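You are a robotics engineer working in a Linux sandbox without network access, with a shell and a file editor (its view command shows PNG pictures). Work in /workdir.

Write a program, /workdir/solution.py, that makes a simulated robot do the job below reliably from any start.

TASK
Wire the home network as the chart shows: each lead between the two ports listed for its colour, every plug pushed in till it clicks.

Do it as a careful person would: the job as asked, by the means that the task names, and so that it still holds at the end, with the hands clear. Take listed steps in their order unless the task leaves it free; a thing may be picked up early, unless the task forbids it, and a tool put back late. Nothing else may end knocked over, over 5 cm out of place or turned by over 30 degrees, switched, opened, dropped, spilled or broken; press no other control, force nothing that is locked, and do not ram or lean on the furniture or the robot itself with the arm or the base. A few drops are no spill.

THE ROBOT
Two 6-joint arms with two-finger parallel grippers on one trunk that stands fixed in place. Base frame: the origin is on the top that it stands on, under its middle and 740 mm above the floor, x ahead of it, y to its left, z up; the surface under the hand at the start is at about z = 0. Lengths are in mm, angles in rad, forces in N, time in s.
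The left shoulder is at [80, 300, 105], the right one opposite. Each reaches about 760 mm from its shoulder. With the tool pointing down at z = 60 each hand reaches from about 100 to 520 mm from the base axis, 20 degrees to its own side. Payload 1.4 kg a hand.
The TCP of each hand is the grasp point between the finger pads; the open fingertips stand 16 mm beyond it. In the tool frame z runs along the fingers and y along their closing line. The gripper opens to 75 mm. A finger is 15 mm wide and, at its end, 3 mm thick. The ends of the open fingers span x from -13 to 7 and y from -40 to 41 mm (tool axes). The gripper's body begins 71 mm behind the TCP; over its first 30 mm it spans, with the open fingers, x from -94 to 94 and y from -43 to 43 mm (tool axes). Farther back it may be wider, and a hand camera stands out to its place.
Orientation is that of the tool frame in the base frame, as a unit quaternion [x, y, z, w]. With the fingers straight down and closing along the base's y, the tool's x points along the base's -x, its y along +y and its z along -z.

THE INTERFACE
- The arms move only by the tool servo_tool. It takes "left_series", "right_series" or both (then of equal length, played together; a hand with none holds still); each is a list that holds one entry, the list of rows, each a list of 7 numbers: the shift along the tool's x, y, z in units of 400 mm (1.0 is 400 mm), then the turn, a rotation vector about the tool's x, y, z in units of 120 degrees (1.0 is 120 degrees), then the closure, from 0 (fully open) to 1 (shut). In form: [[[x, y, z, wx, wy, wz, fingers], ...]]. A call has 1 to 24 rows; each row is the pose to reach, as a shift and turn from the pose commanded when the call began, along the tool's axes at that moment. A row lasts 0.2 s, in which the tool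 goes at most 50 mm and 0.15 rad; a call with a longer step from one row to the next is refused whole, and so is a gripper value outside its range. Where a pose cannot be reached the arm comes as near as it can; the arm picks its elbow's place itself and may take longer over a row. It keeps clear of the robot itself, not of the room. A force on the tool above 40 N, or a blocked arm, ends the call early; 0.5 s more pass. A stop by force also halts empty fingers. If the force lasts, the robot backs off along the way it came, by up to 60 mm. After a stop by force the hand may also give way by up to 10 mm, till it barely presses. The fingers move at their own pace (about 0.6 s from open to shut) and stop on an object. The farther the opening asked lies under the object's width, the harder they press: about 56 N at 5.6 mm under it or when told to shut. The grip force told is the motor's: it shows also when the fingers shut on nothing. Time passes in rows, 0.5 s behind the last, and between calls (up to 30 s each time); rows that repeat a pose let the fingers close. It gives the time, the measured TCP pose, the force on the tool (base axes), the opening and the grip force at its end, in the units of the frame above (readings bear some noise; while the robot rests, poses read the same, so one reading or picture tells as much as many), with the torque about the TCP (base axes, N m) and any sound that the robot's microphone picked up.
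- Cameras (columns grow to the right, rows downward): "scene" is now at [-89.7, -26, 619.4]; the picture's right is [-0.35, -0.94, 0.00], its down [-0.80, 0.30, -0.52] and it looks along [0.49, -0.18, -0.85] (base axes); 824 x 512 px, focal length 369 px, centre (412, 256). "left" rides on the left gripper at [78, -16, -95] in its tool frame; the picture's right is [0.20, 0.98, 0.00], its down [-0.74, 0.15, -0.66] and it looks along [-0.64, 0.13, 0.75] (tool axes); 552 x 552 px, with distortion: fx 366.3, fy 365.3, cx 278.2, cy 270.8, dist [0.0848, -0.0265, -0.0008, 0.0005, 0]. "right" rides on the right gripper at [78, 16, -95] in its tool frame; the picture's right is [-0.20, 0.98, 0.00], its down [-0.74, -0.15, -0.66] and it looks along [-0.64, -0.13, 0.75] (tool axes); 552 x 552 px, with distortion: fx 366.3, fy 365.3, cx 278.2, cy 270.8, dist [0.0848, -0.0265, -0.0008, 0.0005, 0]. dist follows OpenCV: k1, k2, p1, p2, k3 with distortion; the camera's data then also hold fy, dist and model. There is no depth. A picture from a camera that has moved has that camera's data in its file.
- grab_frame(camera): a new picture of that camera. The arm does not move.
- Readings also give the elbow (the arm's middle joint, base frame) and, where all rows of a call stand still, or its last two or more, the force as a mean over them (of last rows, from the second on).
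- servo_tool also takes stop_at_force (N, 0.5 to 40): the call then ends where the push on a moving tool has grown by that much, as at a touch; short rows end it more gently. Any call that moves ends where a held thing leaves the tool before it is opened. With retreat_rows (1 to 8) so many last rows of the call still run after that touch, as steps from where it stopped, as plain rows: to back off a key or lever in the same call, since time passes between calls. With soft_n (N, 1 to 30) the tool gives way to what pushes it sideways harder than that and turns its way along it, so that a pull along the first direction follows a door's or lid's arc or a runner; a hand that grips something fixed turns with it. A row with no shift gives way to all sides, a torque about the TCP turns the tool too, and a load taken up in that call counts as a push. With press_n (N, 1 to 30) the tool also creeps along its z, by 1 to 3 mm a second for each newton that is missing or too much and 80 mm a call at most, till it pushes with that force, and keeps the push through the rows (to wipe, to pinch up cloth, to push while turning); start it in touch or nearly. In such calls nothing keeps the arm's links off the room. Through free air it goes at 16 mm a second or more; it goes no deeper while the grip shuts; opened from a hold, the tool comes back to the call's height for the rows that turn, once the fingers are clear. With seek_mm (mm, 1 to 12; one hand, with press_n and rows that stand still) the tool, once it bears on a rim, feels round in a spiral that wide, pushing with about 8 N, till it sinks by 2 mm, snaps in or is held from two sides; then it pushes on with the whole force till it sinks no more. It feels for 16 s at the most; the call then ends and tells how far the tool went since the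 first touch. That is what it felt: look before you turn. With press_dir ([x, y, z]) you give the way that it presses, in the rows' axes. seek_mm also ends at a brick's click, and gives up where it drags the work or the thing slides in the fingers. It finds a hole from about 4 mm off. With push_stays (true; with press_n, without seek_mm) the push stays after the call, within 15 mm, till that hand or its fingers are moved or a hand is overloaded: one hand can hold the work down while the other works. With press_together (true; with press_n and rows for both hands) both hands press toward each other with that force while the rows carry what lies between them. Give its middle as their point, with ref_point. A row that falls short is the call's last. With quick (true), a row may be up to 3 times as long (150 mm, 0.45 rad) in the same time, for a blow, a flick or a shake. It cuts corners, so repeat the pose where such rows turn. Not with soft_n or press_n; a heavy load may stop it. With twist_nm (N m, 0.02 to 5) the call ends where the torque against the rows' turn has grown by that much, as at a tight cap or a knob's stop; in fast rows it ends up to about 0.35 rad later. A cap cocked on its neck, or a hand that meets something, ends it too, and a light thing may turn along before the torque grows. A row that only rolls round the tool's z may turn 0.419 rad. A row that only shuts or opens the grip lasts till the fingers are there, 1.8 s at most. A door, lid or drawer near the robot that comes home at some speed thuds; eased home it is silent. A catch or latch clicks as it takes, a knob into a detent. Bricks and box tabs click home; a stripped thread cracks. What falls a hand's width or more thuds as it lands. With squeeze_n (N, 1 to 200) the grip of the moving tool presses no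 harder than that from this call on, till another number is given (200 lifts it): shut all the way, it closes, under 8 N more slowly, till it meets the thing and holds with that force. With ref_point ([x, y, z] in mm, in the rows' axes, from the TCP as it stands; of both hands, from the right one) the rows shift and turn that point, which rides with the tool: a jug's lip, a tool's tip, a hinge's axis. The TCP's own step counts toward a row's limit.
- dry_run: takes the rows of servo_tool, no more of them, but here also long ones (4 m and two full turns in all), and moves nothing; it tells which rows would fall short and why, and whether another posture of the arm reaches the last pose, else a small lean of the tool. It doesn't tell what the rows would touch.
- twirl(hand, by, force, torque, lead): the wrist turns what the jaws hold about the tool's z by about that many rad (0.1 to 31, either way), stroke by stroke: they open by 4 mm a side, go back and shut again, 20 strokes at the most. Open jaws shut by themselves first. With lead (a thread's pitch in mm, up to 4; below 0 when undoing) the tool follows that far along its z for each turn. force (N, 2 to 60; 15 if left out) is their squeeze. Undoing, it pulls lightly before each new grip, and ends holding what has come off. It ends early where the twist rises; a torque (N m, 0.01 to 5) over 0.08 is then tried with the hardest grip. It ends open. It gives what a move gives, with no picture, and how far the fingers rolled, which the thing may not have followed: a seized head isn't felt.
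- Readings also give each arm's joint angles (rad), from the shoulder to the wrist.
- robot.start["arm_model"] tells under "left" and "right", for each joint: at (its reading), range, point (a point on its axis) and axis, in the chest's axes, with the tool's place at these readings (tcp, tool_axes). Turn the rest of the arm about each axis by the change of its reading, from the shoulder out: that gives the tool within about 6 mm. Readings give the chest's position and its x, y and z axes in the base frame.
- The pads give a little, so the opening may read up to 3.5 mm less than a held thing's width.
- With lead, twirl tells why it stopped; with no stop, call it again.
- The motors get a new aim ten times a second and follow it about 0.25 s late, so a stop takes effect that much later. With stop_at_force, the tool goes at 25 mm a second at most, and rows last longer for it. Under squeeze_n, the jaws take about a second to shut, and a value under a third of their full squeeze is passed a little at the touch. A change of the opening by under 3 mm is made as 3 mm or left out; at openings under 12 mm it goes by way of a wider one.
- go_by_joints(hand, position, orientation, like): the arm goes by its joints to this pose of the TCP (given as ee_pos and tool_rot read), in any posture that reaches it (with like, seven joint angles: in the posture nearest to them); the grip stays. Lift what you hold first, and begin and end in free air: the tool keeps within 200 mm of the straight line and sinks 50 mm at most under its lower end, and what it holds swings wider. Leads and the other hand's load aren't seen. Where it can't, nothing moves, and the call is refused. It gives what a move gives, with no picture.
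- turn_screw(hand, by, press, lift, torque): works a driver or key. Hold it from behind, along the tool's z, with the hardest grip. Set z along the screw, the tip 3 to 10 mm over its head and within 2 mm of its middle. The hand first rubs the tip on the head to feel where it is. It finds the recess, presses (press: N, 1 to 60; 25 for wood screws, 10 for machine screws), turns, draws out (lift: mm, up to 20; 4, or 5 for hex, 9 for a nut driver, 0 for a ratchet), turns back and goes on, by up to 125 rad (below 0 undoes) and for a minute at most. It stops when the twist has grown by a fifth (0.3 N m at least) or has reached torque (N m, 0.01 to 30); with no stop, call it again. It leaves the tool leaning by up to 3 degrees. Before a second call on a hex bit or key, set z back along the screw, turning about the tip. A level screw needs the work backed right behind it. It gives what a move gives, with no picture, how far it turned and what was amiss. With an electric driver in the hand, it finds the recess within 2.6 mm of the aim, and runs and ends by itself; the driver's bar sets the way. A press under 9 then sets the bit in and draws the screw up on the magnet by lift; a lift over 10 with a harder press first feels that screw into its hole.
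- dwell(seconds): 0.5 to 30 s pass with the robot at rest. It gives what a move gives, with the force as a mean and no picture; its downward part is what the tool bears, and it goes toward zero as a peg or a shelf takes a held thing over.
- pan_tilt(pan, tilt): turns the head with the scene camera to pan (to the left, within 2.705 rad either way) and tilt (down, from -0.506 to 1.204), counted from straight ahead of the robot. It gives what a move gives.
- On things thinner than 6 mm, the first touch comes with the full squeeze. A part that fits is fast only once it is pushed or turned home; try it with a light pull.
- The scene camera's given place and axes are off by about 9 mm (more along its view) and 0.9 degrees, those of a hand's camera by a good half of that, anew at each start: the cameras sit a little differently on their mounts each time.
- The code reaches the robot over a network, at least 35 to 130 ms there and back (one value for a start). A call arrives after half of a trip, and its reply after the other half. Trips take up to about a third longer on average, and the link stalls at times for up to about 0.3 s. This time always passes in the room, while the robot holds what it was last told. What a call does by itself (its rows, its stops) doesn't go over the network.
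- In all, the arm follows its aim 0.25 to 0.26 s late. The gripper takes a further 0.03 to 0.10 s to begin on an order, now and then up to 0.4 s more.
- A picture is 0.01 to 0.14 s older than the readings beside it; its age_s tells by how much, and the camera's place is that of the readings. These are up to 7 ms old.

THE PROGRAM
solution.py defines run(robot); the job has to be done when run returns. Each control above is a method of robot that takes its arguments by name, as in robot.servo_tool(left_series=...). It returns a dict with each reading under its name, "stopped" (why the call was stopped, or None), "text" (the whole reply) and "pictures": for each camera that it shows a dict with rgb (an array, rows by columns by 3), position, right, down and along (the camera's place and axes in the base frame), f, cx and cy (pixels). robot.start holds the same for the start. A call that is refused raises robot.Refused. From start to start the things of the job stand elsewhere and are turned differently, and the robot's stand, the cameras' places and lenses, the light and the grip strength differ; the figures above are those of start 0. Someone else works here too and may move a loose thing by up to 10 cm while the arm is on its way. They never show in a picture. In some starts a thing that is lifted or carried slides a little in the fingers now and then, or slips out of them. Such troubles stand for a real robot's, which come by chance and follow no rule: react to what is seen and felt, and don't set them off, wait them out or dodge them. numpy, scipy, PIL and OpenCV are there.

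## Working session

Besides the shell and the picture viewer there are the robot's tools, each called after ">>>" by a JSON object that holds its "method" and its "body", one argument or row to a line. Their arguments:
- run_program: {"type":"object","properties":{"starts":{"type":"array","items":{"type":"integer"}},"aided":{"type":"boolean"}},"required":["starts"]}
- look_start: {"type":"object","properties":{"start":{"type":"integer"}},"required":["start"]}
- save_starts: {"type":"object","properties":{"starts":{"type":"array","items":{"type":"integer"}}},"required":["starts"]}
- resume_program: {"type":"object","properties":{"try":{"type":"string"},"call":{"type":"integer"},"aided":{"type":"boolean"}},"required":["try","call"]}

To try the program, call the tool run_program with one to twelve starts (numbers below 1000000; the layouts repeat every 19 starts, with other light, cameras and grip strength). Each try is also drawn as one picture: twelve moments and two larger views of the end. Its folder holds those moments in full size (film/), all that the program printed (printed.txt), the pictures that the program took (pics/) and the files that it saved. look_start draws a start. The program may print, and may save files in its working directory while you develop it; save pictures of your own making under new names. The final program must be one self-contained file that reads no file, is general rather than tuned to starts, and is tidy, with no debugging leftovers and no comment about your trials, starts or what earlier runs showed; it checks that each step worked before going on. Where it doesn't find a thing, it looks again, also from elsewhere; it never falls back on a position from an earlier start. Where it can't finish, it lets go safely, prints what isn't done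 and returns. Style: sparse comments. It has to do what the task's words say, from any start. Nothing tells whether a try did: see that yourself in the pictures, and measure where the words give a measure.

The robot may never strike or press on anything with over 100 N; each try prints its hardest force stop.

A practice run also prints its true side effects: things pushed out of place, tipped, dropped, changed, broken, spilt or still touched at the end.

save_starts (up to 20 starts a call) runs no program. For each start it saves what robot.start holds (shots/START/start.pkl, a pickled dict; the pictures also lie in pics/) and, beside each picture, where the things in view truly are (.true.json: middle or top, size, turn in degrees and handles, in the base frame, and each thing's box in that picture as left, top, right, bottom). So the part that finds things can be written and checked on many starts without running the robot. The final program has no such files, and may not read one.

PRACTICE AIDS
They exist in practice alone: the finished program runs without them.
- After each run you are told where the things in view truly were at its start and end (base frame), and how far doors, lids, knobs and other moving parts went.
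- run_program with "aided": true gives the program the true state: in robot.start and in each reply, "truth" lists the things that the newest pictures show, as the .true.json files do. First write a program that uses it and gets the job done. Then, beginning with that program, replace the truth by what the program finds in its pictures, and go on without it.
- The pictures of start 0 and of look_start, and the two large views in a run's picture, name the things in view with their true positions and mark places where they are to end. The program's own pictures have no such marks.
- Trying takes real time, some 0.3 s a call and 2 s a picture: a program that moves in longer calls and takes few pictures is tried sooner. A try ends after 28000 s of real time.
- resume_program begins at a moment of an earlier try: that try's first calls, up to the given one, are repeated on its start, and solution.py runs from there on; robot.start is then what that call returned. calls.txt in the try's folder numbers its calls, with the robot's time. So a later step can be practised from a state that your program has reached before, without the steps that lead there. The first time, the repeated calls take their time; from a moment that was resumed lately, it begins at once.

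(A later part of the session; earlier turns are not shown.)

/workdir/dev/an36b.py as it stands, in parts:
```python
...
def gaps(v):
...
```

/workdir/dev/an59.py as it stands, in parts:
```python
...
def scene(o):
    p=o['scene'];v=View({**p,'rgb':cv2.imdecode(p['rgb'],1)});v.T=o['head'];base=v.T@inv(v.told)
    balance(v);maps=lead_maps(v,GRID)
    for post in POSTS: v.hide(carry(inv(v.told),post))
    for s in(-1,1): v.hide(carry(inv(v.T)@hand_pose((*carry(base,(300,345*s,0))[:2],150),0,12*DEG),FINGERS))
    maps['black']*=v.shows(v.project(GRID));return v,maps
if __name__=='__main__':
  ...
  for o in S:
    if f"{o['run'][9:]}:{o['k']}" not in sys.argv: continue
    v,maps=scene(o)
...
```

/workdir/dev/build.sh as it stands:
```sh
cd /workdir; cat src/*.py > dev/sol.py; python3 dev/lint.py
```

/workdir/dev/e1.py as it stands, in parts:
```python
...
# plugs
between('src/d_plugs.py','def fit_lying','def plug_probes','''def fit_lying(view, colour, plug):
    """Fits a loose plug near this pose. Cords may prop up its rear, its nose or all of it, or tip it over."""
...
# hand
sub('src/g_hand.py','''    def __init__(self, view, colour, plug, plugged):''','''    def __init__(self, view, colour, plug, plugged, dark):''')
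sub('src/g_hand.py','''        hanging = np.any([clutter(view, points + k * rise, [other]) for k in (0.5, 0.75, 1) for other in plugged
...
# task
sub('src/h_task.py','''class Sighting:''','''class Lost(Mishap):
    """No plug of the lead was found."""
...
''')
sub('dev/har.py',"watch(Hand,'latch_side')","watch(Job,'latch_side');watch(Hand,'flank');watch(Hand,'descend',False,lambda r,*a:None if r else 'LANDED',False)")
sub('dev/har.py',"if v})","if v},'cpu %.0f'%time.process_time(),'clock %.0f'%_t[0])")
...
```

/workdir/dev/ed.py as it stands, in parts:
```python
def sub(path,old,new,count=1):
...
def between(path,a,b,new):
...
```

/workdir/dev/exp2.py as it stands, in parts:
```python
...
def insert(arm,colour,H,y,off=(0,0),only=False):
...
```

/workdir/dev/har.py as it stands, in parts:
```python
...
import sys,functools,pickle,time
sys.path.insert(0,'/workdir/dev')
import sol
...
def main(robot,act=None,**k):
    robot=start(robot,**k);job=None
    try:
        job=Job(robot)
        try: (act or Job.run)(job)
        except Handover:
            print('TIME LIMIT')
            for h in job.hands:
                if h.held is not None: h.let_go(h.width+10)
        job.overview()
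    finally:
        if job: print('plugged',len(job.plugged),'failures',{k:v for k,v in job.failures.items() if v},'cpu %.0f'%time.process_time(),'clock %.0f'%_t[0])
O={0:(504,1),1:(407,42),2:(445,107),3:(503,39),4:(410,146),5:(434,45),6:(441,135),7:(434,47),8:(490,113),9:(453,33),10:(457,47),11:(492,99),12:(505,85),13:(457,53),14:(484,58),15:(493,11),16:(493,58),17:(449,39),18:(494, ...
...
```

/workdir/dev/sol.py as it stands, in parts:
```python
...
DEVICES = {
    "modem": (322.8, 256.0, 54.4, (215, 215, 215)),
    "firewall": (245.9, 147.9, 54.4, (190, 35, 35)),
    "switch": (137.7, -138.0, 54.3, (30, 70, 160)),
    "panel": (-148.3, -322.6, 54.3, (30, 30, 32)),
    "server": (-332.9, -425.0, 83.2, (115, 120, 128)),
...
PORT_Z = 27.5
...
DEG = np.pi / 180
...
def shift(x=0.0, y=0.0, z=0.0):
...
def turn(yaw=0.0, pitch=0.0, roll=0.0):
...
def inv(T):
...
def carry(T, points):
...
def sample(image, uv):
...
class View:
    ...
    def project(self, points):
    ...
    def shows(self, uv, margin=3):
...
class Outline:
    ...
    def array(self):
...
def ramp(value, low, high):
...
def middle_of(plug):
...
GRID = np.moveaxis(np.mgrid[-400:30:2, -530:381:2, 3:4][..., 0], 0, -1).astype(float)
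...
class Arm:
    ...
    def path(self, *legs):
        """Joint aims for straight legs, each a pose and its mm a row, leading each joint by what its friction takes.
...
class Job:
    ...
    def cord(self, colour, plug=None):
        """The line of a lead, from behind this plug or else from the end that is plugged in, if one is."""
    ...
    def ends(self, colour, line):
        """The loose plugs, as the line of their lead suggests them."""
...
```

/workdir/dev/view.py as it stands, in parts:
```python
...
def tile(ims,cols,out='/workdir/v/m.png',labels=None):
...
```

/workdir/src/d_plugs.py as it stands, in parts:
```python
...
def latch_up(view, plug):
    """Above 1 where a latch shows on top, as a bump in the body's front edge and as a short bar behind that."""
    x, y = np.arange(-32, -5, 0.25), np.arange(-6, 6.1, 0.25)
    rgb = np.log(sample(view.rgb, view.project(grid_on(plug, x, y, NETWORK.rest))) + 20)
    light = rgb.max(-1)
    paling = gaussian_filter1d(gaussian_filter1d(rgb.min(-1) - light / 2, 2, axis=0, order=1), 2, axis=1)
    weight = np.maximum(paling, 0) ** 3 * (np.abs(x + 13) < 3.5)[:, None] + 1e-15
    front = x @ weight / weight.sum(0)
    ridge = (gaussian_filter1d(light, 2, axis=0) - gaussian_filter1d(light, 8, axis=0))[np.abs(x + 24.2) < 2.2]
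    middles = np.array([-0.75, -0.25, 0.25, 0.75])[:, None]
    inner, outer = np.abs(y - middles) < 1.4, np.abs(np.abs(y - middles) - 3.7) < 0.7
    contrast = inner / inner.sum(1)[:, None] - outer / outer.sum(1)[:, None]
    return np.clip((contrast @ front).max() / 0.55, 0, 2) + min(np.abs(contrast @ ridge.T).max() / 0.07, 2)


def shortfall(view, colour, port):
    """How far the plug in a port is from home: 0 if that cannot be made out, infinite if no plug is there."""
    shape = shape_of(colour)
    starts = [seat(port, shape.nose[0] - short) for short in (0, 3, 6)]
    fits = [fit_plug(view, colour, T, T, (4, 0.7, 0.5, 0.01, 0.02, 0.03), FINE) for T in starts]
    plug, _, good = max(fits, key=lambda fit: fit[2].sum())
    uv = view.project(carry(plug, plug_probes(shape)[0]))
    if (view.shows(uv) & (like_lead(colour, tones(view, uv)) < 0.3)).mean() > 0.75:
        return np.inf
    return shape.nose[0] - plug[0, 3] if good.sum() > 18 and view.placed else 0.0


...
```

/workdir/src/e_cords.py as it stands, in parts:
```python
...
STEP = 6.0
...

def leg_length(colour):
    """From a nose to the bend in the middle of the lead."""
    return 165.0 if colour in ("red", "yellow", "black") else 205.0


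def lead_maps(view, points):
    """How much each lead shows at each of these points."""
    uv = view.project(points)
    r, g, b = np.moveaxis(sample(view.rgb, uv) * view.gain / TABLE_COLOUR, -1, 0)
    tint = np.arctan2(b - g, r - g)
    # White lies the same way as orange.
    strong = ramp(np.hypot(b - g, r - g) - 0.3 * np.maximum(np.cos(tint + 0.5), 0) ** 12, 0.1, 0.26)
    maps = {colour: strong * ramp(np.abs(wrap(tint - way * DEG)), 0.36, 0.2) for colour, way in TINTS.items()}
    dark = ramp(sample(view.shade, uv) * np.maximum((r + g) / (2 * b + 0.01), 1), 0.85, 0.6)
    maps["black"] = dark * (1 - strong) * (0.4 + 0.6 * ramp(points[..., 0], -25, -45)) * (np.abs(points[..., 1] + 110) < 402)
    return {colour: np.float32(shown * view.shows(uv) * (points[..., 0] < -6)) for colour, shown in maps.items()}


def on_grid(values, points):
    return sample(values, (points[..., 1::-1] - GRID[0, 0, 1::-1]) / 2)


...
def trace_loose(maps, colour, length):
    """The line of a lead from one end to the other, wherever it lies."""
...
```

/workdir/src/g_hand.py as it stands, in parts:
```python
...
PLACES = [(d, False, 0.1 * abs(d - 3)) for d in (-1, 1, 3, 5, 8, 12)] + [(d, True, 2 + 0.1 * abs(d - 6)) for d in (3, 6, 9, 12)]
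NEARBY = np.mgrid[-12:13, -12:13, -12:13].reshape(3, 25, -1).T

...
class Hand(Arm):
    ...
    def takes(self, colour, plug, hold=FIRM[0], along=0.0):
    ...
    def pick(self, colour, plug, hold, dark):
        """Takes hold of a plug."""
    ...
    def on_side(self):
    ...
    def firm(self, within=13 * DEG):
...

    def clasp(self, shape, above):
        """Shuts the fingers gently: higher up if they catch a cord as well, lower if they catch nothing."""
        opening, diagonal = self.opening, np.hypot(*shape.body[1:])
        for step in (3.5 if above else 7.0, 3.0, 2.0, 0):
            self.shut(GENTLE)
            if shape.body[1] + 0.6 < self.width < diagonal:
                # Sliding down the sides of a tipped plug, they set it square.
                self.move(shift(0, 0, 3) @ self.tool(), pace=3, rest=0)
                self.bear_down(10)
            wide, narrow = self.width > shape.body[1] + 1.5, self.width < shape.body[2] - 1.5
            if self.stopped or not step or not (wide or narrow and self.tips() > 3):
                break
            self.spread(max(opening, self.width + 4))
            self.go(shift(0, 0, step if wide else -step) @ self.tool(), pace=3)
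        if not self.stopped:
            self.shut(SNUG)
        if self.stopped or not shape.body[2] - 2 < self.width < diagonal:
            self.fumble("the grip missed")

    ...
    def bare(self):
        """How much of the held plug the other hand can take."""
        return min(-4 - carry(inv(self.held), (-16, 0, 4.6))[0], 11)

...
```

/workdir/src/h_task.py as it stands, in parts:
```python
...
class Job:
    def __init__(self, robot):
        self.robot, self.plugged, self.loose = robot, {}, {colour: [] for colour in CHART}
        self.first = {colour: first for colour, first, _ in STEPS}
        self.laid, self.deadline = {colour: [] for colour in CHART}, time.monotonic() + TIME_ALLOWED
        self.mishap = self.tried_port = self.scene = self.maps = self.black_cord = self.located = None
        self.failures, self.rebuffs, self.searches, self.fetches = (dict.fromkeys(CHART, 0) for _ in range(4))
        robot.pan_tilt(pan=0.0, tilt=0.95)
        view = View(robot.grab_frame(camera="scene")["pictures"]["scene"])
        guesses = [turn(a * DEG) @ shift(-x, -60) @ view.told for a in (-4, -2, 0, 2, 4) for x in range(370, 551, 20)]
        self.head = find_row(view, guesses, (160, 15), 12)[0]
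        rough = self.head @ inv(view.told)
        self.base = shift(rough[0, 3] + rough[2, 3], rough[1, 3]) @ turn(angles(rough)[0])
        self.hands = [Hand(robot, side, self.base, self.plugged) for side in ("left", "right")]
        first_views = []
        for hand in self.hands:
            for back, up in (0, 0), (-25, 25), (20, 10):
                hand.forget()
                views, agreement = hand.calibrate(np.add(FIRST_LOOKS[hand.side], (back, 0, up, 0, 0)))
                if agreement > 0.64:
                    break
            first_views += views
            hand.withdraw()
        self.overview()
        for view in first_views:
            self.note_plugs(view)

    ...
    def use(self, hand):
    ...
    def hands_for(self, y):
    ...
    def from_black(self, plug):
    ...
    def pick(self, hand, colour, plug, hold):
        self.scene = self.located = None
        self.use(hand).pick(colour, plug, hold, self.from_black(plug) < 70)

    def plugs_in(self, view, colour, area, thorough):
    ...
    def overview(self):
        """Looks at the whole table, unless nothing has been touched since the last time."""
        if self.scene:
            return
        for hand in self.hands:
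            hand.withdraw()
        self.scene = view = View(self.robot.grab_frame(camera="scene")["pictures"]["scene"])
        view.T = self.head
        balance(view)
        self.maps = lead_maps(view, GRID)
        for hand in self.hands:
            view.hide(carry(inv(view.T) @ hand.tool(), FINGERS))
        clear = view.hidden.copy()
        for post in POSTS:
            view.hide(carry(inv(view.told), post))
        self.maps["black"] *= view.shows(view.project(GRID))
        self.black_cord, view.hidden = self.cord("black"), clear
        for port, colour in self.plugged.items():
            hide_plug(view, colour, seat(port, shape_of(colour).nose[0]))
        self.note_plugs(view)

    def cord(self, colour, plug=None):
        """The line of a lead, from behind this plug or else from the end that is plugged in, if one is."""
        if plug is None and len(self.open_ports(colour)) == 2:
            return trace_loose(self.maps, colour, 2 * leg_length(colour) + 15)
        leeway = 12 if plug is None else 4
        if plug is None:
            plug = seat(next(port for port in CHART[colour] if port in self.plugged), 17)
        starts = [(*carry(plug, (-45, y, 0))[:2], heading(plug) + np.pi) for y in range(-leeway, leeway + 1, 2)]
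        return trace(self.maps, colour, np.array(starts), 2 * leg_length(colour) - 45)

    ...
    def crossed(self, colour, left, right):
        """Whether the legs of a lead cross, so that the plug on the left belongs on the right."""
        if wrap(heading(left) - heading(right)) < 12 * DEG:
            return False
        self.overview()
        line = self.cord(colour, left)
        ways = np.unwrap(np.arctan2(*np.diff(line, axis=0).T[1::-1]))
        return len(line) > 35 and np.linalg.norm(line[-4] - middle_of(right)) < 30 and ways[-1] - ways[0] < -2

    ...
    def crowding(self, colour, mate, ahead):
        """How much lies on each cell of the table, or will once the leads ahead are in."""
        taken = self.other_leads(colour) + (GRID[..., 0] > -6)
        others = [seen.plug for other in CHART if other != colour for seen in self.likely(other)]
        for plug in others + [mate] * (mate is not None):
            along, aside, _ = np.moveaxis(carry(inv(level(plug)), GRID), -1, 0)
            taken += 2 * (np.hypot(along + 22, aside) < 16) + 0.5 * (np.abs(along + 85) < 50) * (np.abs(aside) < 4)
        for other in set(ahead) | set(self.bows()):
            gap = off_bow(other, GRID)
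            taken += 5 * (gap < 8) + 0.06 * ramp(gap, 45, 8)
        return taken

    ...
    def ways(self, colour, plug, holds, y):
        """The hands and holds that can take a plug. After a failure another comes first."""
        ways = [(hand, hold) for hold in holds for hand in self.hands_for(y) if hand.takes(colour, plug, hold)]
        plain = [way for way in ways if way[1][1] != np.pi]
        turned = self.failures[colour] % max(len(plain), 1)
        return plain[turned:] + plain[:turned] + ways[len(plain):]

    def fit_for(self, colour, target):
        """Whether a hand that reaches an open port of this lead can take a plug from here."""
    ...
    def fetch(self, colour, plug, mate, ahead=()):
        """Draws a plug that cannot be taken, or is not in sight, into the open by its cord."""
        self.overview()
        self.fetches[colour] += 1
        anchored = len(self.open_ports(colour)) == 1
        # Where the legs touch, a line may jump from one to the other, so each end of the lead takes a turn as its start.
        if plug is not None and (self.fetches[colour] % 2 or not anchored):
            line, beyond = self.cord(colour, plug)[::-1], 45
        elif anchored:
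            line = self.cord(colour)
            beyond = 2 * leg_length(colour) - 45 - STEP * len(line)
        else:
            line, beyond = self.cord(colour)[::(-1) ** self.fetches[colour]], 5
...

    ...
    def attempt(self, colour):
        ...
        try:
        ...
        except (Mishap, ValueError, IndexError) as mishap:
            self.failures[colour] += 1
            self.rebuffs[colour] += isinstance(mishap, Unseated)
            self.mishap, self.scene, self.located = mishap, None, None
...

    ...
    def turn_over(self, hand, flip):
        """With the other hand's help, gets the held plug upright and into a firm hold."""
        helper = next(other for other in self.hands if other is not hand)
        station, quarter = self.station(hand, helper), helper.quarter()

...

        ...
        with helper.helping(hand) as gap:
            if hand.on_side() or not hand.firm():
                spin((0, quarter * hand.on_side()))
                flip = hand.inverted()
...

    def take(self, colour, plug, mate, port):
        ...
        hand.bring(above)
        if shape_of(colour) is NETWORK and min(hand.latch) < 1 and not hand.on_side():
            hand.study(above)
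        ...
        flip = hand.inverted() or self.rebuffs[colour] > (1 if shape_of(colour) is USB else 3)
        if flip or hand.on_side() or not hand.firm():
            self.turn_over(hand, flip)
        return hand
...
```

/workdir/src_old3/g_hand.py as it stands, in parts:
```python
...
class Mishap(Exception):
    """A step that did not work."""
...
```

```bash
cd /workdir && rm -rf src_old[2-7] && cat > /tmp/e.py <<'EOF'
import sys;sys.path.insert(0,'/workdir/dev')
from ed import *
sub('src/g_hand.py','''    def clasp(self, shape, above):''','''    def fit_for(self, port):
        """Whether the hold is firm, and the nose far enough ahead of the fingers for the height of this port's device."""
        x, _, z = carry(inv(self.held), FINGER_FRONT).T
        return self.firm() and max(x[0], np.interp(DEVICES[port.split()[0]][2] - PORT_Z, z, x)) < -8

    def clasp(self, shape, above):''')
sub('src/g_hand.py','''carry(inv(self.held), (-16, 0, 4.6))[0], 11)''','''carry(inv(self.held), FINGER_FRONT[0])[0], 11)''')
sub('src/g_hand.py','''NEARBY = np''','''FINGER_FRONT = [(-16, 0, 4.6), (-45.7, 0, -38)]
NEARBY = np''')
sub('src/h_task.py','''        if flip or hand.on_side() or not hand.firm():
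            self.turn_over''','''        if flip or hand.on_side() or not hand.fit_for(port):
            self.turn_over''')
sub('src/h_task.py','''        helper = next(other for other in self.hands if other is not hand)
''','''        if hand.bare() < 4:
            raise Mishap("the plug is held too near its nose")
        helper = next(other for other in self.hands if other is not hand)
''')
sub('src/h_task.py','''            if hand.on_side() or not hand.firm():
                spin''','''            if hand.on_side() or not (flip and hand.firm()):
                spin''')
sub('src/h_task.py','self.failures, self.rebuffs','self.fumbles, self.rebuffs')
sub('src/h_task.py','''        self.use(hand).pick(colour, plug, hold, self.from_black(plug) < 70)
''','''        self.fumbles[colour] += 1
        self.use(hand).pick(colour, plug, hold, self.from_black(plug) < 70)
        self.fumbles[colour] = 0
''')
sub('src/h_task.py','''        ways = [(hand, hold) for hold in holds for hand in self.hands_for(y) if hand.takes(colour, plug, hold)]
''','''        hands = self.hands_for(y)[::(-1) ** self.rebuffs[colour]]
        ways = [(hand, hold) for hold in holds for hand in hands if hand.takes(colour, plug, hold)]
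''')
sub('src/h_task.py','turned = self.failures[colour]','turned = self.fumbles[colour]')
sub('src/h_task.py','''            self.failures[colour] += 1
''','')
between('src/d_plugs.py','''    inner, outer = np.abs(y - middles)''','''def shortfall''','''    inner, left, right = (np.abs(y - middles - aside) < half for aside, half in ((0, 1.4), (3.2, 0.6), (-3.2, 0.6)))
    contrast = np.array([inner / inner.sum(1)[:, None] - outer / outer.sum(1)[:, None] for outer in (left, right)])
    bump, bar = (contrast @ front).min(0).max(), max((sign * contrast @ ridge.T).min(0).max() for sign in (1, -1))
    across = rgb.mean(-1)[np.abs(x + 19) < 4].mean(0)
    lines = np.abs(gaussian_filter1d(across, 1.2) - gaussian_filter1d(across, 3))
    flanks = np.minimum(*((lines * (np.abs(y - middles - aside) < 0.7)).max(1) for aside in (1.8, -1.8))).max()
    return np.clip([bump / 0.4, bar / 0.05, flanks / 0.02], 0, 2).sum() / 1.65


''')
sub('src/d_plugs.py','''as a bump in the body's front edge and as a short bar behind that."""''','''by a bump in the body's front edge, a short bar behind that and its two flanks."""''')
sub('dev/har.py',"'failures',{k:v for k,v in job.failures.items() if v},","")
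EOF
cat dev/ed.py; python3 /tmp/e.py; grep -n "def latch_up" -A22 src/d_plugs.py; cd dev; python3 an63.py | tail -14; cat an57.py | head -30
```

```text
def sub(path,old,new,count=1):
    path='/workdir/'+path
    s=open(path).read()
    assert s.count(old)>=1,(path,old)
    assert count!=1 or s.count(old)==1,(path,old,s.count(old))
    open(path,'w').write(s.replace(old,new))
def between(path,a,b,new):
    path='/workdir/'+path
    s=open(path).read()
    i=s.index(a);j=s.index(b,i+1) if b else len(s)
    open(path,'w').write(s[:i]+new+s[j:])
280:def latch_up(view, plug):
281-    """Above 1 where a latch shows on top, by a bump in the body's front edge, a short bar behind that and its two flanks."""
282-    x, y = np.arange(-32, -5, 0.25), np.arange(-6, 6.1, 0.25)
283-    rgb = np.log(sample(view.rgb, view.project(grid_on(plug, x, y, NETWORK.rest))) + 20)
284-    light = rgb.max(-1)
285-    paling = gaussian_filter1d(gaussian_filter1d(rgb.min(-1) - light / 2, 2, axis=0, order=1), 2, axis=1)
286-    weight = np.maximum(paling, 0) ** 3 * (np.abs(x + 13) < 3.5)[:, None] + 1e-15
287-    front = x @ weight / weight.sum(0)
288-    ridge = (gaussian_filter1d(light, 2, axis=0) - gaussian_filter1d(light, 8, axis=0))[np.abs(x + 24.2) < 2.2]
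289-    middles = np.array([-0.75, -0.25, 0.25, 0.75])[:, None]
290-    inner, left, right = (np.abs(y - middles - aside) < half for aside, half in ((0, 1.4), (3.2, 0.6), (-3.2, 0.6)))
291-    contrast = np.array([inner / inner.sum(1)[:, None] - outer / outer.sum(1)[:, None] for outer in (left, right)])
292-    bump, bar = (contrast @ front).min(0).max(), max((sign * contrast @ ridge.T).min(0).max() for sign in (1, -1))
293-    across = rgb.mean(-1)[np.abs(x + 19) < 4].mean(0)
294-    lines = np.abs(gaussian_filter1d(across, 1.2) - gaussian_filter1d(across, 3))
295-    flanks = np.minimum(*((lines * (np.abs(y - middles - aside) < 0.7)).max(1) for aside in (1.8, -1.8))).max()
296-    return np.clip([bump / 0.4, bar / 0.05, flanks / 0.02], 0, 2).sum() / 1.65
297-
298-
299-def shortfall(view, colour, port):
300-    """How far the plug in a port is from home: 0 if that cannot be made out, infinite if no plug is there."""
301-    shape = shape_of(colour)
302-    starts = [seat(port, shape.nose[0] - short) for short in (0, 3, 6)]
mix [0.967 1.01  1.055 1.082 1.342] pos below max 43 below 3rd 30 below 1 28
48 650
neg50 [0.085 0.009 0.018 0.012 0.005 0.012] 
neg90 [0.229 0.116 0.045 0.031 0.01  0.025] 
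negmx [0.507 0.235 0.082 0.068 0.02  0.145] 
pos03 [-0.004 -0.061  0.03   0.024  0.005  0.013] 
pos10 [0.399 0.235 0.044 0.035 0.007 0.019] 
pos50 [0.905 0.813 0.135 0.121 0.014 0.045]
old [1.07  1.075 1.165 1.303 1.449] pos below max 45 below 3rd 35 below 1 22
two [0.691 0.849 0.972 1.075 1.361] pos below max 38 below 3rd 22 below 1 25
two b [0.791 0.972 1.045 1.075 1.361] pos below max 32 below 3rd 25 below 1 21
two c [0.961 0.987 1.388 1.536 1.945] pos below max 45 below 3rd 25 below 1 11
three [1.236 1.328 1.439 1.615 1.641] pos below max 19 below 3rd 10 below 1 2
mix [0.748 0.836 0.968 0.969 1.165] pos below max 39 below 3rd 25 below 1 26
from an56 import *
F=inv(turn(0,-TILT)@DOWN@shift(-5,0,-16))
def clear(h,port):
    held=F@shift(*h[:3])@turn(h[3]*DEG,h[4]*DEG)
    x,_,z=carry(inv(held),[(-16,0,4.6),(-45.7,0,-38)]).T
    return -max(x[0],np.interp(DEVICES[port.split()[0]][2]-PORT_Z,z,x))
for r in rows: r['c']=clear(r['h0'],r['port'])
for usb in 0,1:
  for lo,hi in (-20,0),(0,2),(2,4),(4,6),(6,8),(8,10),(10,13),(13,40):
    R=[r for r in rows if lo<=r['c']<hi and ('USB' in r['port'])==usb]
    print(usb,lo,hi,len(R),sum(r['res']!='ok' for r in R),[(r['run'][1:],r['k'],r['share'],r['res'][-4:]) for r in R if r['res']!='ok' and lo>=6 and r['run']>'045'])
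```

```bash
cd /workdir/dev && cat >> an63.py <<'EOF'
f=lambda F:sum(np.clip(F[:,k]/s,0,2) for k,s in {1:.4,3:.05,4:.02}.items())
print('neg means',np.sort([f(F).mean() for n,F,iv in E if iv])[-8:]);print('pos means',np.sort([f(F).mean() for n,F,iv in E if not iv])[:14])
print('neg mins',np.sort([f(F).min() for n,F,iv in E if iv])[-8:]);print('pos mins<1.8',sum(f(F).min()<1.8 for n,F,iv in E if not iv),len(E))
EOF
python3 an63.py | tail -4
cat > an64.py <<'EOF'
# black tracing against the plugs that the hands found
from an59 import *
import re
class J(Job):
    def __init__(s,o): s.plugged=o['plugged']
ims=[];lab=[];tot=[]
for o in S:
    v,maps=scene(o);j=J(o);j.maps=maps
    P=np.array([[float(x) for x in m.replace('|','').split()] for m in re.findall('<(.*?)>',o['res'])])
    line=j.cord('black');E=[middle_of(p) for p in j.ends('black',line)]
    M=[middle_of(shift(*p[:3])@turn(p[3]*DEG)) for p in P]
    d=[int(min([np.linalg.norm(m-e) for e in E]+[999])) for m in M];tot+=d
    name=f"{o['run'][9:]}:{o['k']}";print(name,len(line)*6,d,end=' | ')
    if max(d+[0])>25 or not d or name in sys.argv:
        im=np.uint8(np.clip(sample(v.rgb,v.project(GRID)),0,255))[...,::-1].copy();m=np.uint8(255*np.dstack([maps['black']]*3))
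        px=lambda p:np.int32((np.array(p)[...,1::-1]-GRID[0,0,1::-1])/2)
        cv2.polylines(m,[px(line)],False,(0,0,255),1)
        for q in M: cv2.circle(m,tuple(map(int,px(q))),4,(0,255,0))
        ims+=[np.ascontiguousarray(i[::-1,::-1][:,220:]) for i in(im,m)];lab+=[name,'']
tot=np.array(tot);print('\n',len(tot),(tot<15).sum(),(tot<30).sum(),(tot<60).sum())
tile(ims[:24],6,labels=lab[:24])
EOF
cd /workdir; sh dev/build.sh; cd dev; python3 an64.py
```

```text
pos means [0.831 1.129 1.184 1.229 1.5   1.598 1.612 1.626 1.642 1.669 1.715 1.719
 1.736 1.76 ]
neg mins [0.894 0.921 0.924 0.941 1.003 1.011 1.328 1.439]
pos mins<1.8 23 614
114:782 354 [19, 24] | 114:859 276 [82] | 115:1001 282 [16, 17] | 115:1064 354 [10, 27] | 115:1173 294 [67] | 117:921 354 [27, 20] | 117:988 294 [66] | 118:862 354 [37, 12] | 118:934 354 [21, 25] | 118:1025 354 [] | 118:1178 354 [] | 118:1452 354 [] | 118:2626 354 [16, 18] | 118:2780 354 [25, 24] | 118:2807 354 [15, 20] | 118:2891 354 [20, 26] | 118:3062 294 [63] | 118:3396 294 [62] | 118:3585 294 [61] | 119:686 354 [26, 20] | 119:821 294 [68] | 120:908 210 [167, 130] | 120:1169 354 [18, 13] | 120:1257 348 [19, 15] | 120:1307 354 [11, 12] | 120:1458 210 [154, 104] | 120:1854 210 [153, 83] | 120:2131 354 [13, 10] | 120:2319 210 [147] | 120:2852 354 [14, 15] | 120:2977 294 [49] | 120:3140 294 [45] | 120:3238 294 [46] | 120:3298 294 [51] | 121:1082 354 [7, 41] | 121:1205 294 [69] | 122:782 354 [16, 24] | 122:907 210 [] | 122:1099 240 [60] | 122:1266 294 [37] | 122:1307 294 [37] | 122:1361 294 [] | 122:1394 294 [51] | 125:1047 354 [15, 17] | 125:1158 354 [26, 21] | 125:1329 354 [27, 19] | 125:1549 354 [20, 23] | 125:1718 354 [22, 16] | 125:1786 354 [15, 29] | 125:1983 342 [18, 17] | 125:2164 354 [31, 15] | 125:2222 204 [8] | 125:2343 294 [9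] | 126:1054 354 [23, 23] | 126:1127 294 [59] | 128:826 354 [22, 25] | 128:906 294 [66] | 128:1105 294 [67] | 128:1346 294 [66] | 128:1575 294 [64] | 129:1274 354 [26, 23] | 129:1373 294 [53] | 
 89 11 57 69
```

View /workdir/v/m.png

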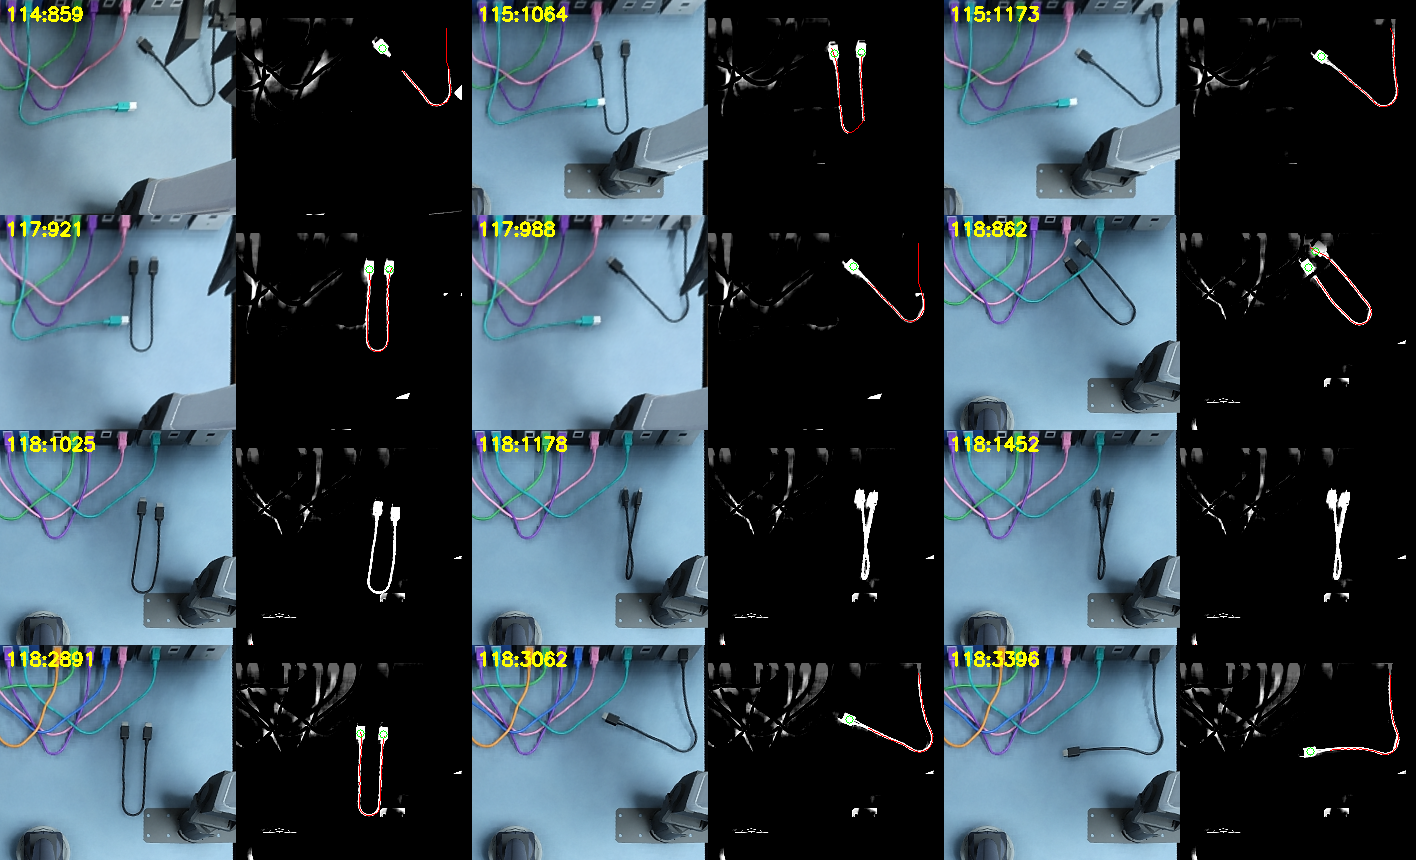

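```bash
cd /workdir && cat > /tmp/e.py <<'EOF'
import sys;sys.path.insert(0,'/workdir/dev')
from ed import *
sub('src/d_plugs.py','.sum() / 1.65','.sum() / 1.5')
sub('src/h_task.py','min(hand.latch) < 1 and','min(hand.latch) < 1.2 and')
sub('src/e_cords.py','''def leg_length(colour):''','''def lead_length(colour):
    return 396.0 if colour in ("red", "yellow", "black") else 462.0


def leg_length(colour):''')
sub('src/e_cords.py','''    return sample(values, (points[..., 1::-1] - GRID[0, 0, 1::-1]) / 2)''','''    return sample(np.pad(values, 1), (points[..., 1::-1] - GRID[0, 0, 1::-1]) / 2 + 1)''')
sub('src/h_task.py','trace_loose(self.maps, colour, 2 * leg_length(colour) + 15)','trace_loose(self.maps, colour, lead_length(colour) - 20)')
sub('src/h_task.py','np.array(starts), 2 * leg_length(colour) - 45)','np.array(starts), lead_length(colour) - 55)')
sub('src/h_task.py','beyond = 2 * leg_length(colour) - 45 - STEP * len(line)','beyond = lead_length(colour) - 40 - STEP * len(line)')
sub('src/h_task.py','''        return len(line) > 35 and np.linalg.norm(line[-4] - middle_of(right)) < 30 and ways[-1] - ways[0] < -2''','''        gaps = np.linalg.norm(line - middle_of(right), axis=1)
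        return gaps.argmin() > 35 and gaps.min() < 25 and ways[gaps.argmin() - 3] - ways[0] < -2''')
EOF
python3 /tmp/e.py; grep -n "def sample" -A8 src/a_geom.py; grep -n "def middle_of" -A3 src/*.py; grep -n "shade" src/*.py; sh dev/build.sh; cd dev; python3 an64.py
```

```text
95:def sample(image, uv):
96-    flat = np.asarray(uv, np.float32).reshape(-1, uv.shape[-2], 2)
97-    out = cv2.remap(image, flat, None, cv2.INTER_LINEAR, borderMode=cv2.BORDER_REPLICATE)
98-    return out.reshape(uv.shape[:-1] + image.shape[2:])
99-
100-
101-class View:
102-    """A picture, turned upright, with its lens and the camera's pose in the frame in use."""
103-
src/d_plugs.py:315:def middle_of(plug):
src/d_plugs.py-316-    return carry(plug, (-22, 0, 0))
src/d_plugs.py-317-
src/d_plugs.py-318-
src/d_plugs.py:52:    view.shade = (light / (around + 1)).astype(np.float32)
src/d_plugs.py:56:    """Hue, saturation, brightness and shade, with the table's colour as the standard."""
src/d_plugs.py:62:    return (*np.moveaxis(hsv, -1, 0), sample(view.shade, uv))
src/d_plugs.py:65:def like_lead(colour, tone, shaded=False):
src/d_plugs.py:66:    """How much a tone is that of a lead. In the shade, the table's light shifts the hues that are far from its own."""
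src/d_plugs.py:67:    hue, saturation, value, shade = tone
src/d_plugs.py:69:        return ramp(shade, 0.6, 0.46) * ramp(saturation * value, 32, 22) * ramp(value, 125, 100)
src/d_plugs.py:71:    if shaded:
src/e_cords.py:29:    dark = ramp(sample(view.shade, uv) * np.maximum((r + g) / (2 * b + 0.01), 1), 0.85, 0.6)
114:782 384 [14, 2] | 114:859 348 [10] | 115:1001 282 [16, 17] | 115:1064 384 [10, 3] | 115:1173 348 [15] | 117:921 384 [15, 8] | 117:988 6 [999] | 118:862 384 [3, 29] | 118:934 378 [8, 17] | 118:1025 378 [] | 118:1178 372 [] | 118:1452 360 [] | 118:2626 366 [8, 23] | 118:2780 384 [16, 7] | 118:2807 384 [13, 10] | 118:2891 378 [7, 18] | 118:3062 348 [11] | 118:3396 348 [11] | 118:3585 348 [11] | 119:686 384 [7, 21] | 119:821 348 [15] | 120:908 210 [167, 130] | 120:1169 384 [4, 32] | 120:1257 366 [13, 17] | 120:1307 384 [1, 22] | 120:1458 210 [154, 104] | 120:1854 210 [153, 83] | 120:2131 354 [13, 10] | 120:2319 210 [147] | 120:2852 354 [14, 15] | 120:2977 312 [31] | 120:3140 312 [28] | 120:3238 318 [24] | 120:3298 324 [24] | 121:1082 378 [17, 6] | 121:1205 348 [16] | 122:782 384 [15, 7] | 122:907 210 [] | 122:1099 240 [60] | 122:1266 324 [8] | 122:1307 330 [3] | 122:1361 324 [] | 122:1394 342 [8] | 125:1047 378 [14, 13] | 125:1158 384 [14, 8] | 125:1329 384 [15, 6] | 125:1549 384 [6, 10] | 125:1718 378 [9, 8] | 125:1786 384 [12, 5] | 125:1983 342 [18, 17] | 125:2164 378 [9, 15] | 125:2222 240 [3] | 125:2343 330 [33] | 126:1054 378 [17, 6] | 126:1127 348 [8] | 128:826 384 [10, 10] | 128:906 348 [13] | 128:1105 348 [14] | 128:1346 348 [12] | 128:1575 348 [11] | 129:1274 384 [5, 17] | 129:1373 348 [8] | 
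 89 51 77 80
```

View /workdir/v/m.png

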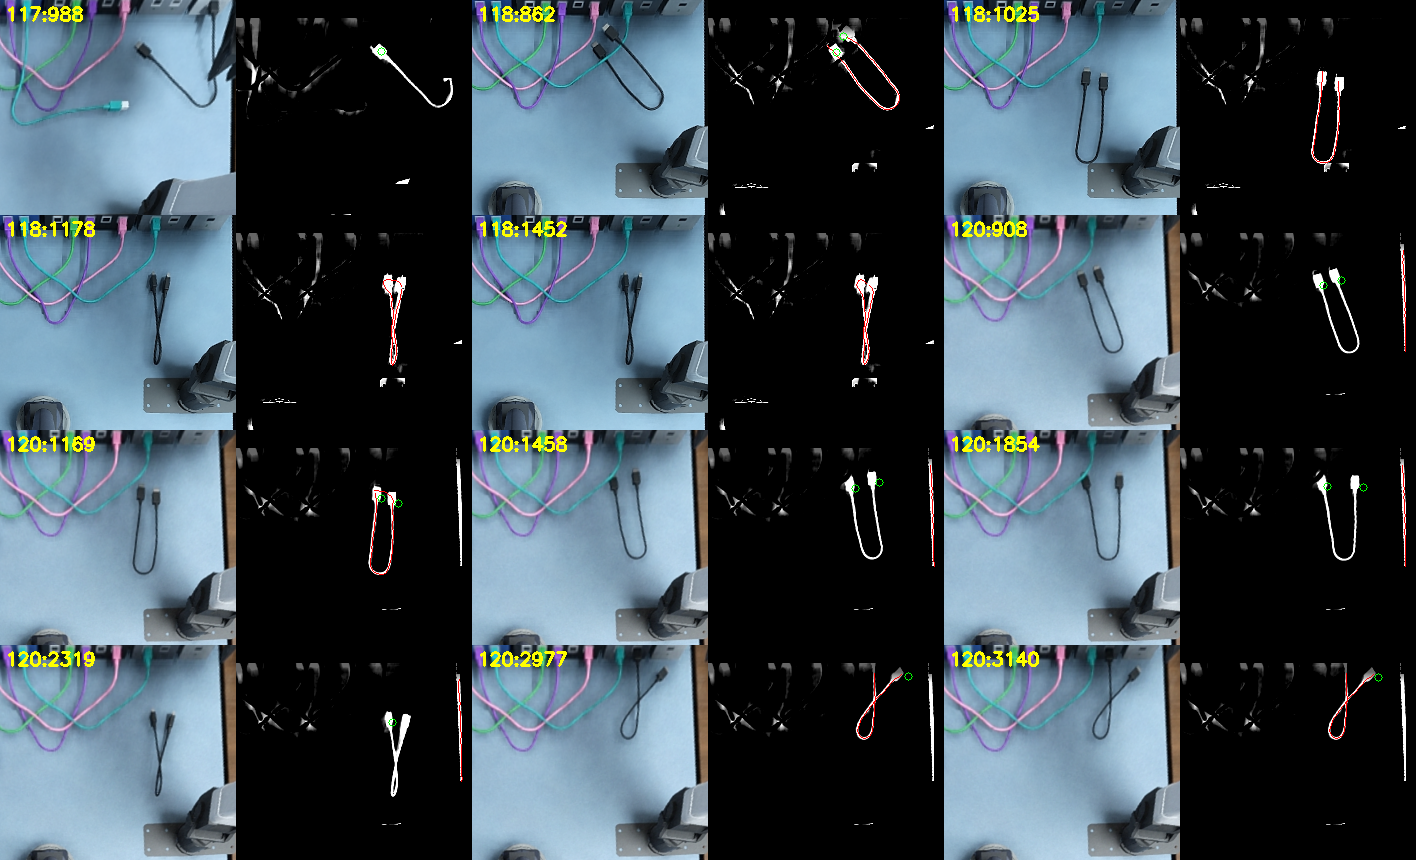

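```bash
cd /workdir && cat > /tmp/e.py <<'EOF'
import sys;sys.path.insert(0,'/workdir/dev')
from ed import *
sub('src/e_cords.py','''    maps["black"] = dark * (1 - strong) * (0.4 + 0.6 * ramp(points[..., 0], -25, -45)) * (np.abs(points[..., 1] + 110) < 402)
''','''    # The table's edge is a dark line too, but has no table to its right.
    inside = np.cumsum((dark < 0.3) & (strong < 0.3) & (b > 0.6), axis=1) > 2
    maps["black"] = dark * (1 - strong) * (0.4 + 0.6 * ramp(points[..., 0], -25, -45)) * inside * (points[..., 1] < 290)
''')
sub('src/e_cords.py','''def lead_maps(view, points):
    """How much each lead shows at each of these points."""
    uv = view.project(points)''','''def lead_maps(view):
    """How much each lead shows at each cell of the table."""
    uv = view.project(GRID)''')
sub('src/e_cords.py','points[..., 0]','GRID[..., 0]',0)
sub('src/e_cords.py','points[..., 1] <','GRID[..., 1] <',0)
sub('src/e_cords.py','inside = np.cumsum((dark < 0.3) & (strong < 0.3) & (b > 0.6), axis=1) > 2','inside = (np.cumsum((dark < 0.3) & (strong < 0.3) & (b > 0.6), axis=1) > 2) | (GRID[..., 1] > -480)')
sub('src/h_task.py','lead_maps(view, GRID)','lead_maps(view)')
sub('src/h_task.py','''self.maps["black"] *= view.shows(view.project(GRID))''','''self.maps["black"][~view.shows(view.project(GRID))] = 0.2''')
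sub('dev/an59.py','lead_maps(v,GRID)','lead_maps(v)')
sub('dev/an59.py',"maps['black']*=v.shows(v.project(GRID))","maps['black'][~v.shows(v.project(GRID))]=0.2")
EOF
python3 /tmp/e.py; grep -n "lead_maps" src/*; sh dev/build.sh; cd dev; python3 an64.py
```

```text
src/e_cords.py:21:def lead_maps(view):
src/h_task.py:147:        self.maps = lead_maps(view)
114:782 330 [36, 1] | 114:859 348 [11] | 115:1001 282 [17, 15] | 115:1064 384 [5, 12] | 115:1173 348 [15] | 117:921 384 [15, 8] | 117:988 348 [14] | 118:862 384 [3, 29] | 118:934 378 [8, 17] | 118:1025 378 [] | 118:1178 372 [] | 118:1452 360 [] | 118:2626 354 [13, 14] | 118:2780 384 [16, 7] | 118:2807 384 [13, 10] | 118:2891 378 [7, 18] | 118:3062 348 [11] | 118:3396 348 [11] | 118:3585 348 [11] | 119:686 384 [7, 21] | 119:821 348 [15] | 120:908 384 [15, 26] | 120:1169 384 [4, 32] | 120:1257 360 [16, 19] | 120:1307 384 [8, 13] | 120:1458 360 [5, 17] | 120:1854 354 [4, 19] | 120:2131 354 [9, 15] | 120:2319 366 [11] | 120:2852 348 [10, 22] | 120:2977 312 [31] | 120:3140 312 [28] | 120:3238 318 [24] | 120:3298 324 [24] | 121:1082 378 [17, 6] | 121:1205 348 [16] | 122:782 384 [15, 7] | 122:907 222 [] | 122:1099 240 [60] | 122:1266 324 [8] | 122:1307 330 [4] | 122:1361 324 [] | 122:1394 342 [8] | 125:1047 378 [14, 13] | 125:1158 384 [14, 8] | 125:1329 384 [15, 6] | 125:1549 384 [6, 10] | 125:1718 378 [9, 8] | 125:1786 384 [12, 5] | 125:1983 342 [18, 17] | 125:2164 378 [9, 15] | 125:2222 204 [9] | 125:2343 294 [9] | 126:1054 378 [17, 6] | 126:1127 348 [9] | 128:826 384 [10, 10] | 128:906 348 [18] | 128:1105 348 [19] | 128:1346 348 [19] | 128:1575 348 [11] | 129:1274 384 [5, 17] | 129:1373 138 [999] | 
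 89 51 84 87
```

View /workdir/v/m.png

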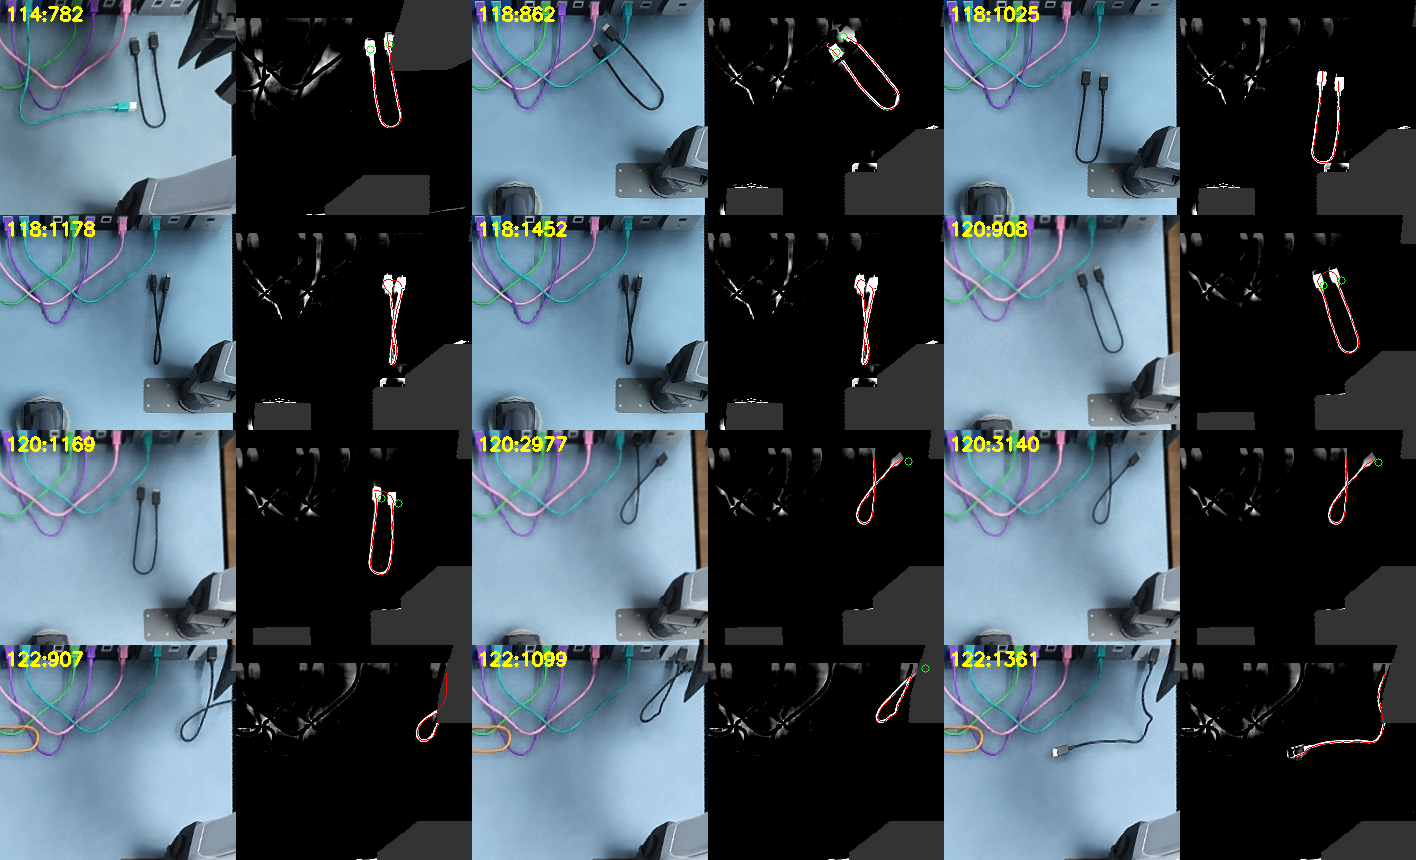

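```bash
cd /workdir/dev && cat > /tmp/v.py <<'EOF'
from an59 import *
seen=set();ims=[];lab=[]
for o in S:
    if o['run'] in seen: continue
    seen.add(o['run']);ims.append(cv2.resize(cv2.imdecode(o['scene']['rgb'],1)[...,::-1],(470,292),interpolation=cv2.INTER_AREA));lab.append(o['run'])
tile(ims[:9],3,labels=lab[:9])
EOF
PYTHONPATH=. python3 /tmp/v.py
```

```text
Traceback (most recent call last):
  File "/tmp/v.py", line 1, in <module>
    from an59 import *
  File "/workdir/dev/an59.py", line 1, in <module>
    from view import *
  File "/workdir/dev/view.py", line 1, in <module>
    import cv2,numpy as np,sys,glob,pickle
ModuleNotFoundError: No module named 'cv2'
```

View /workdir/v/m.png

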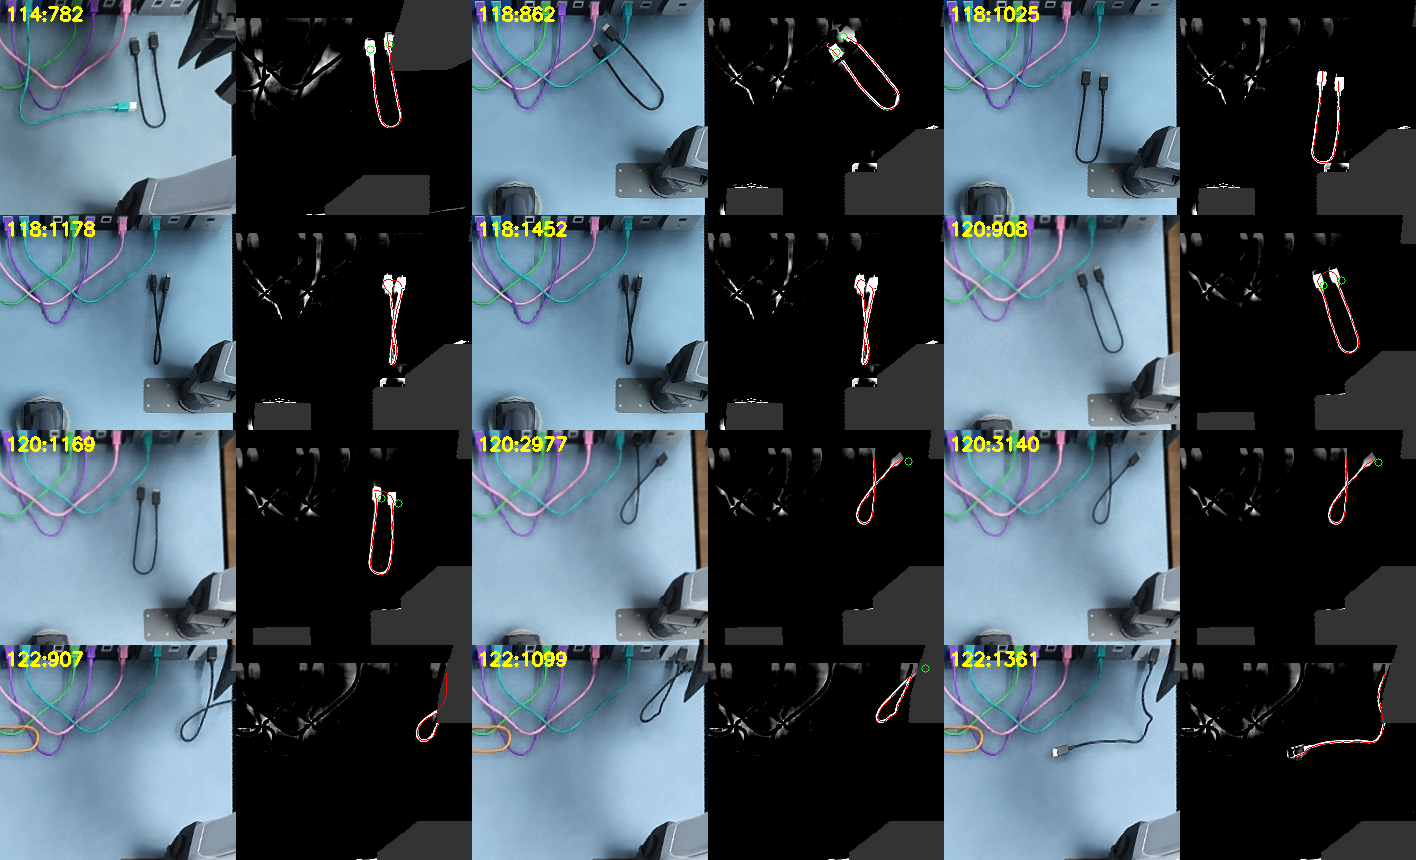

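```bash
cd /workdir/dev && cp /tmp/v.py an65.py && python3 an65.py
```

```text
(no output)
```

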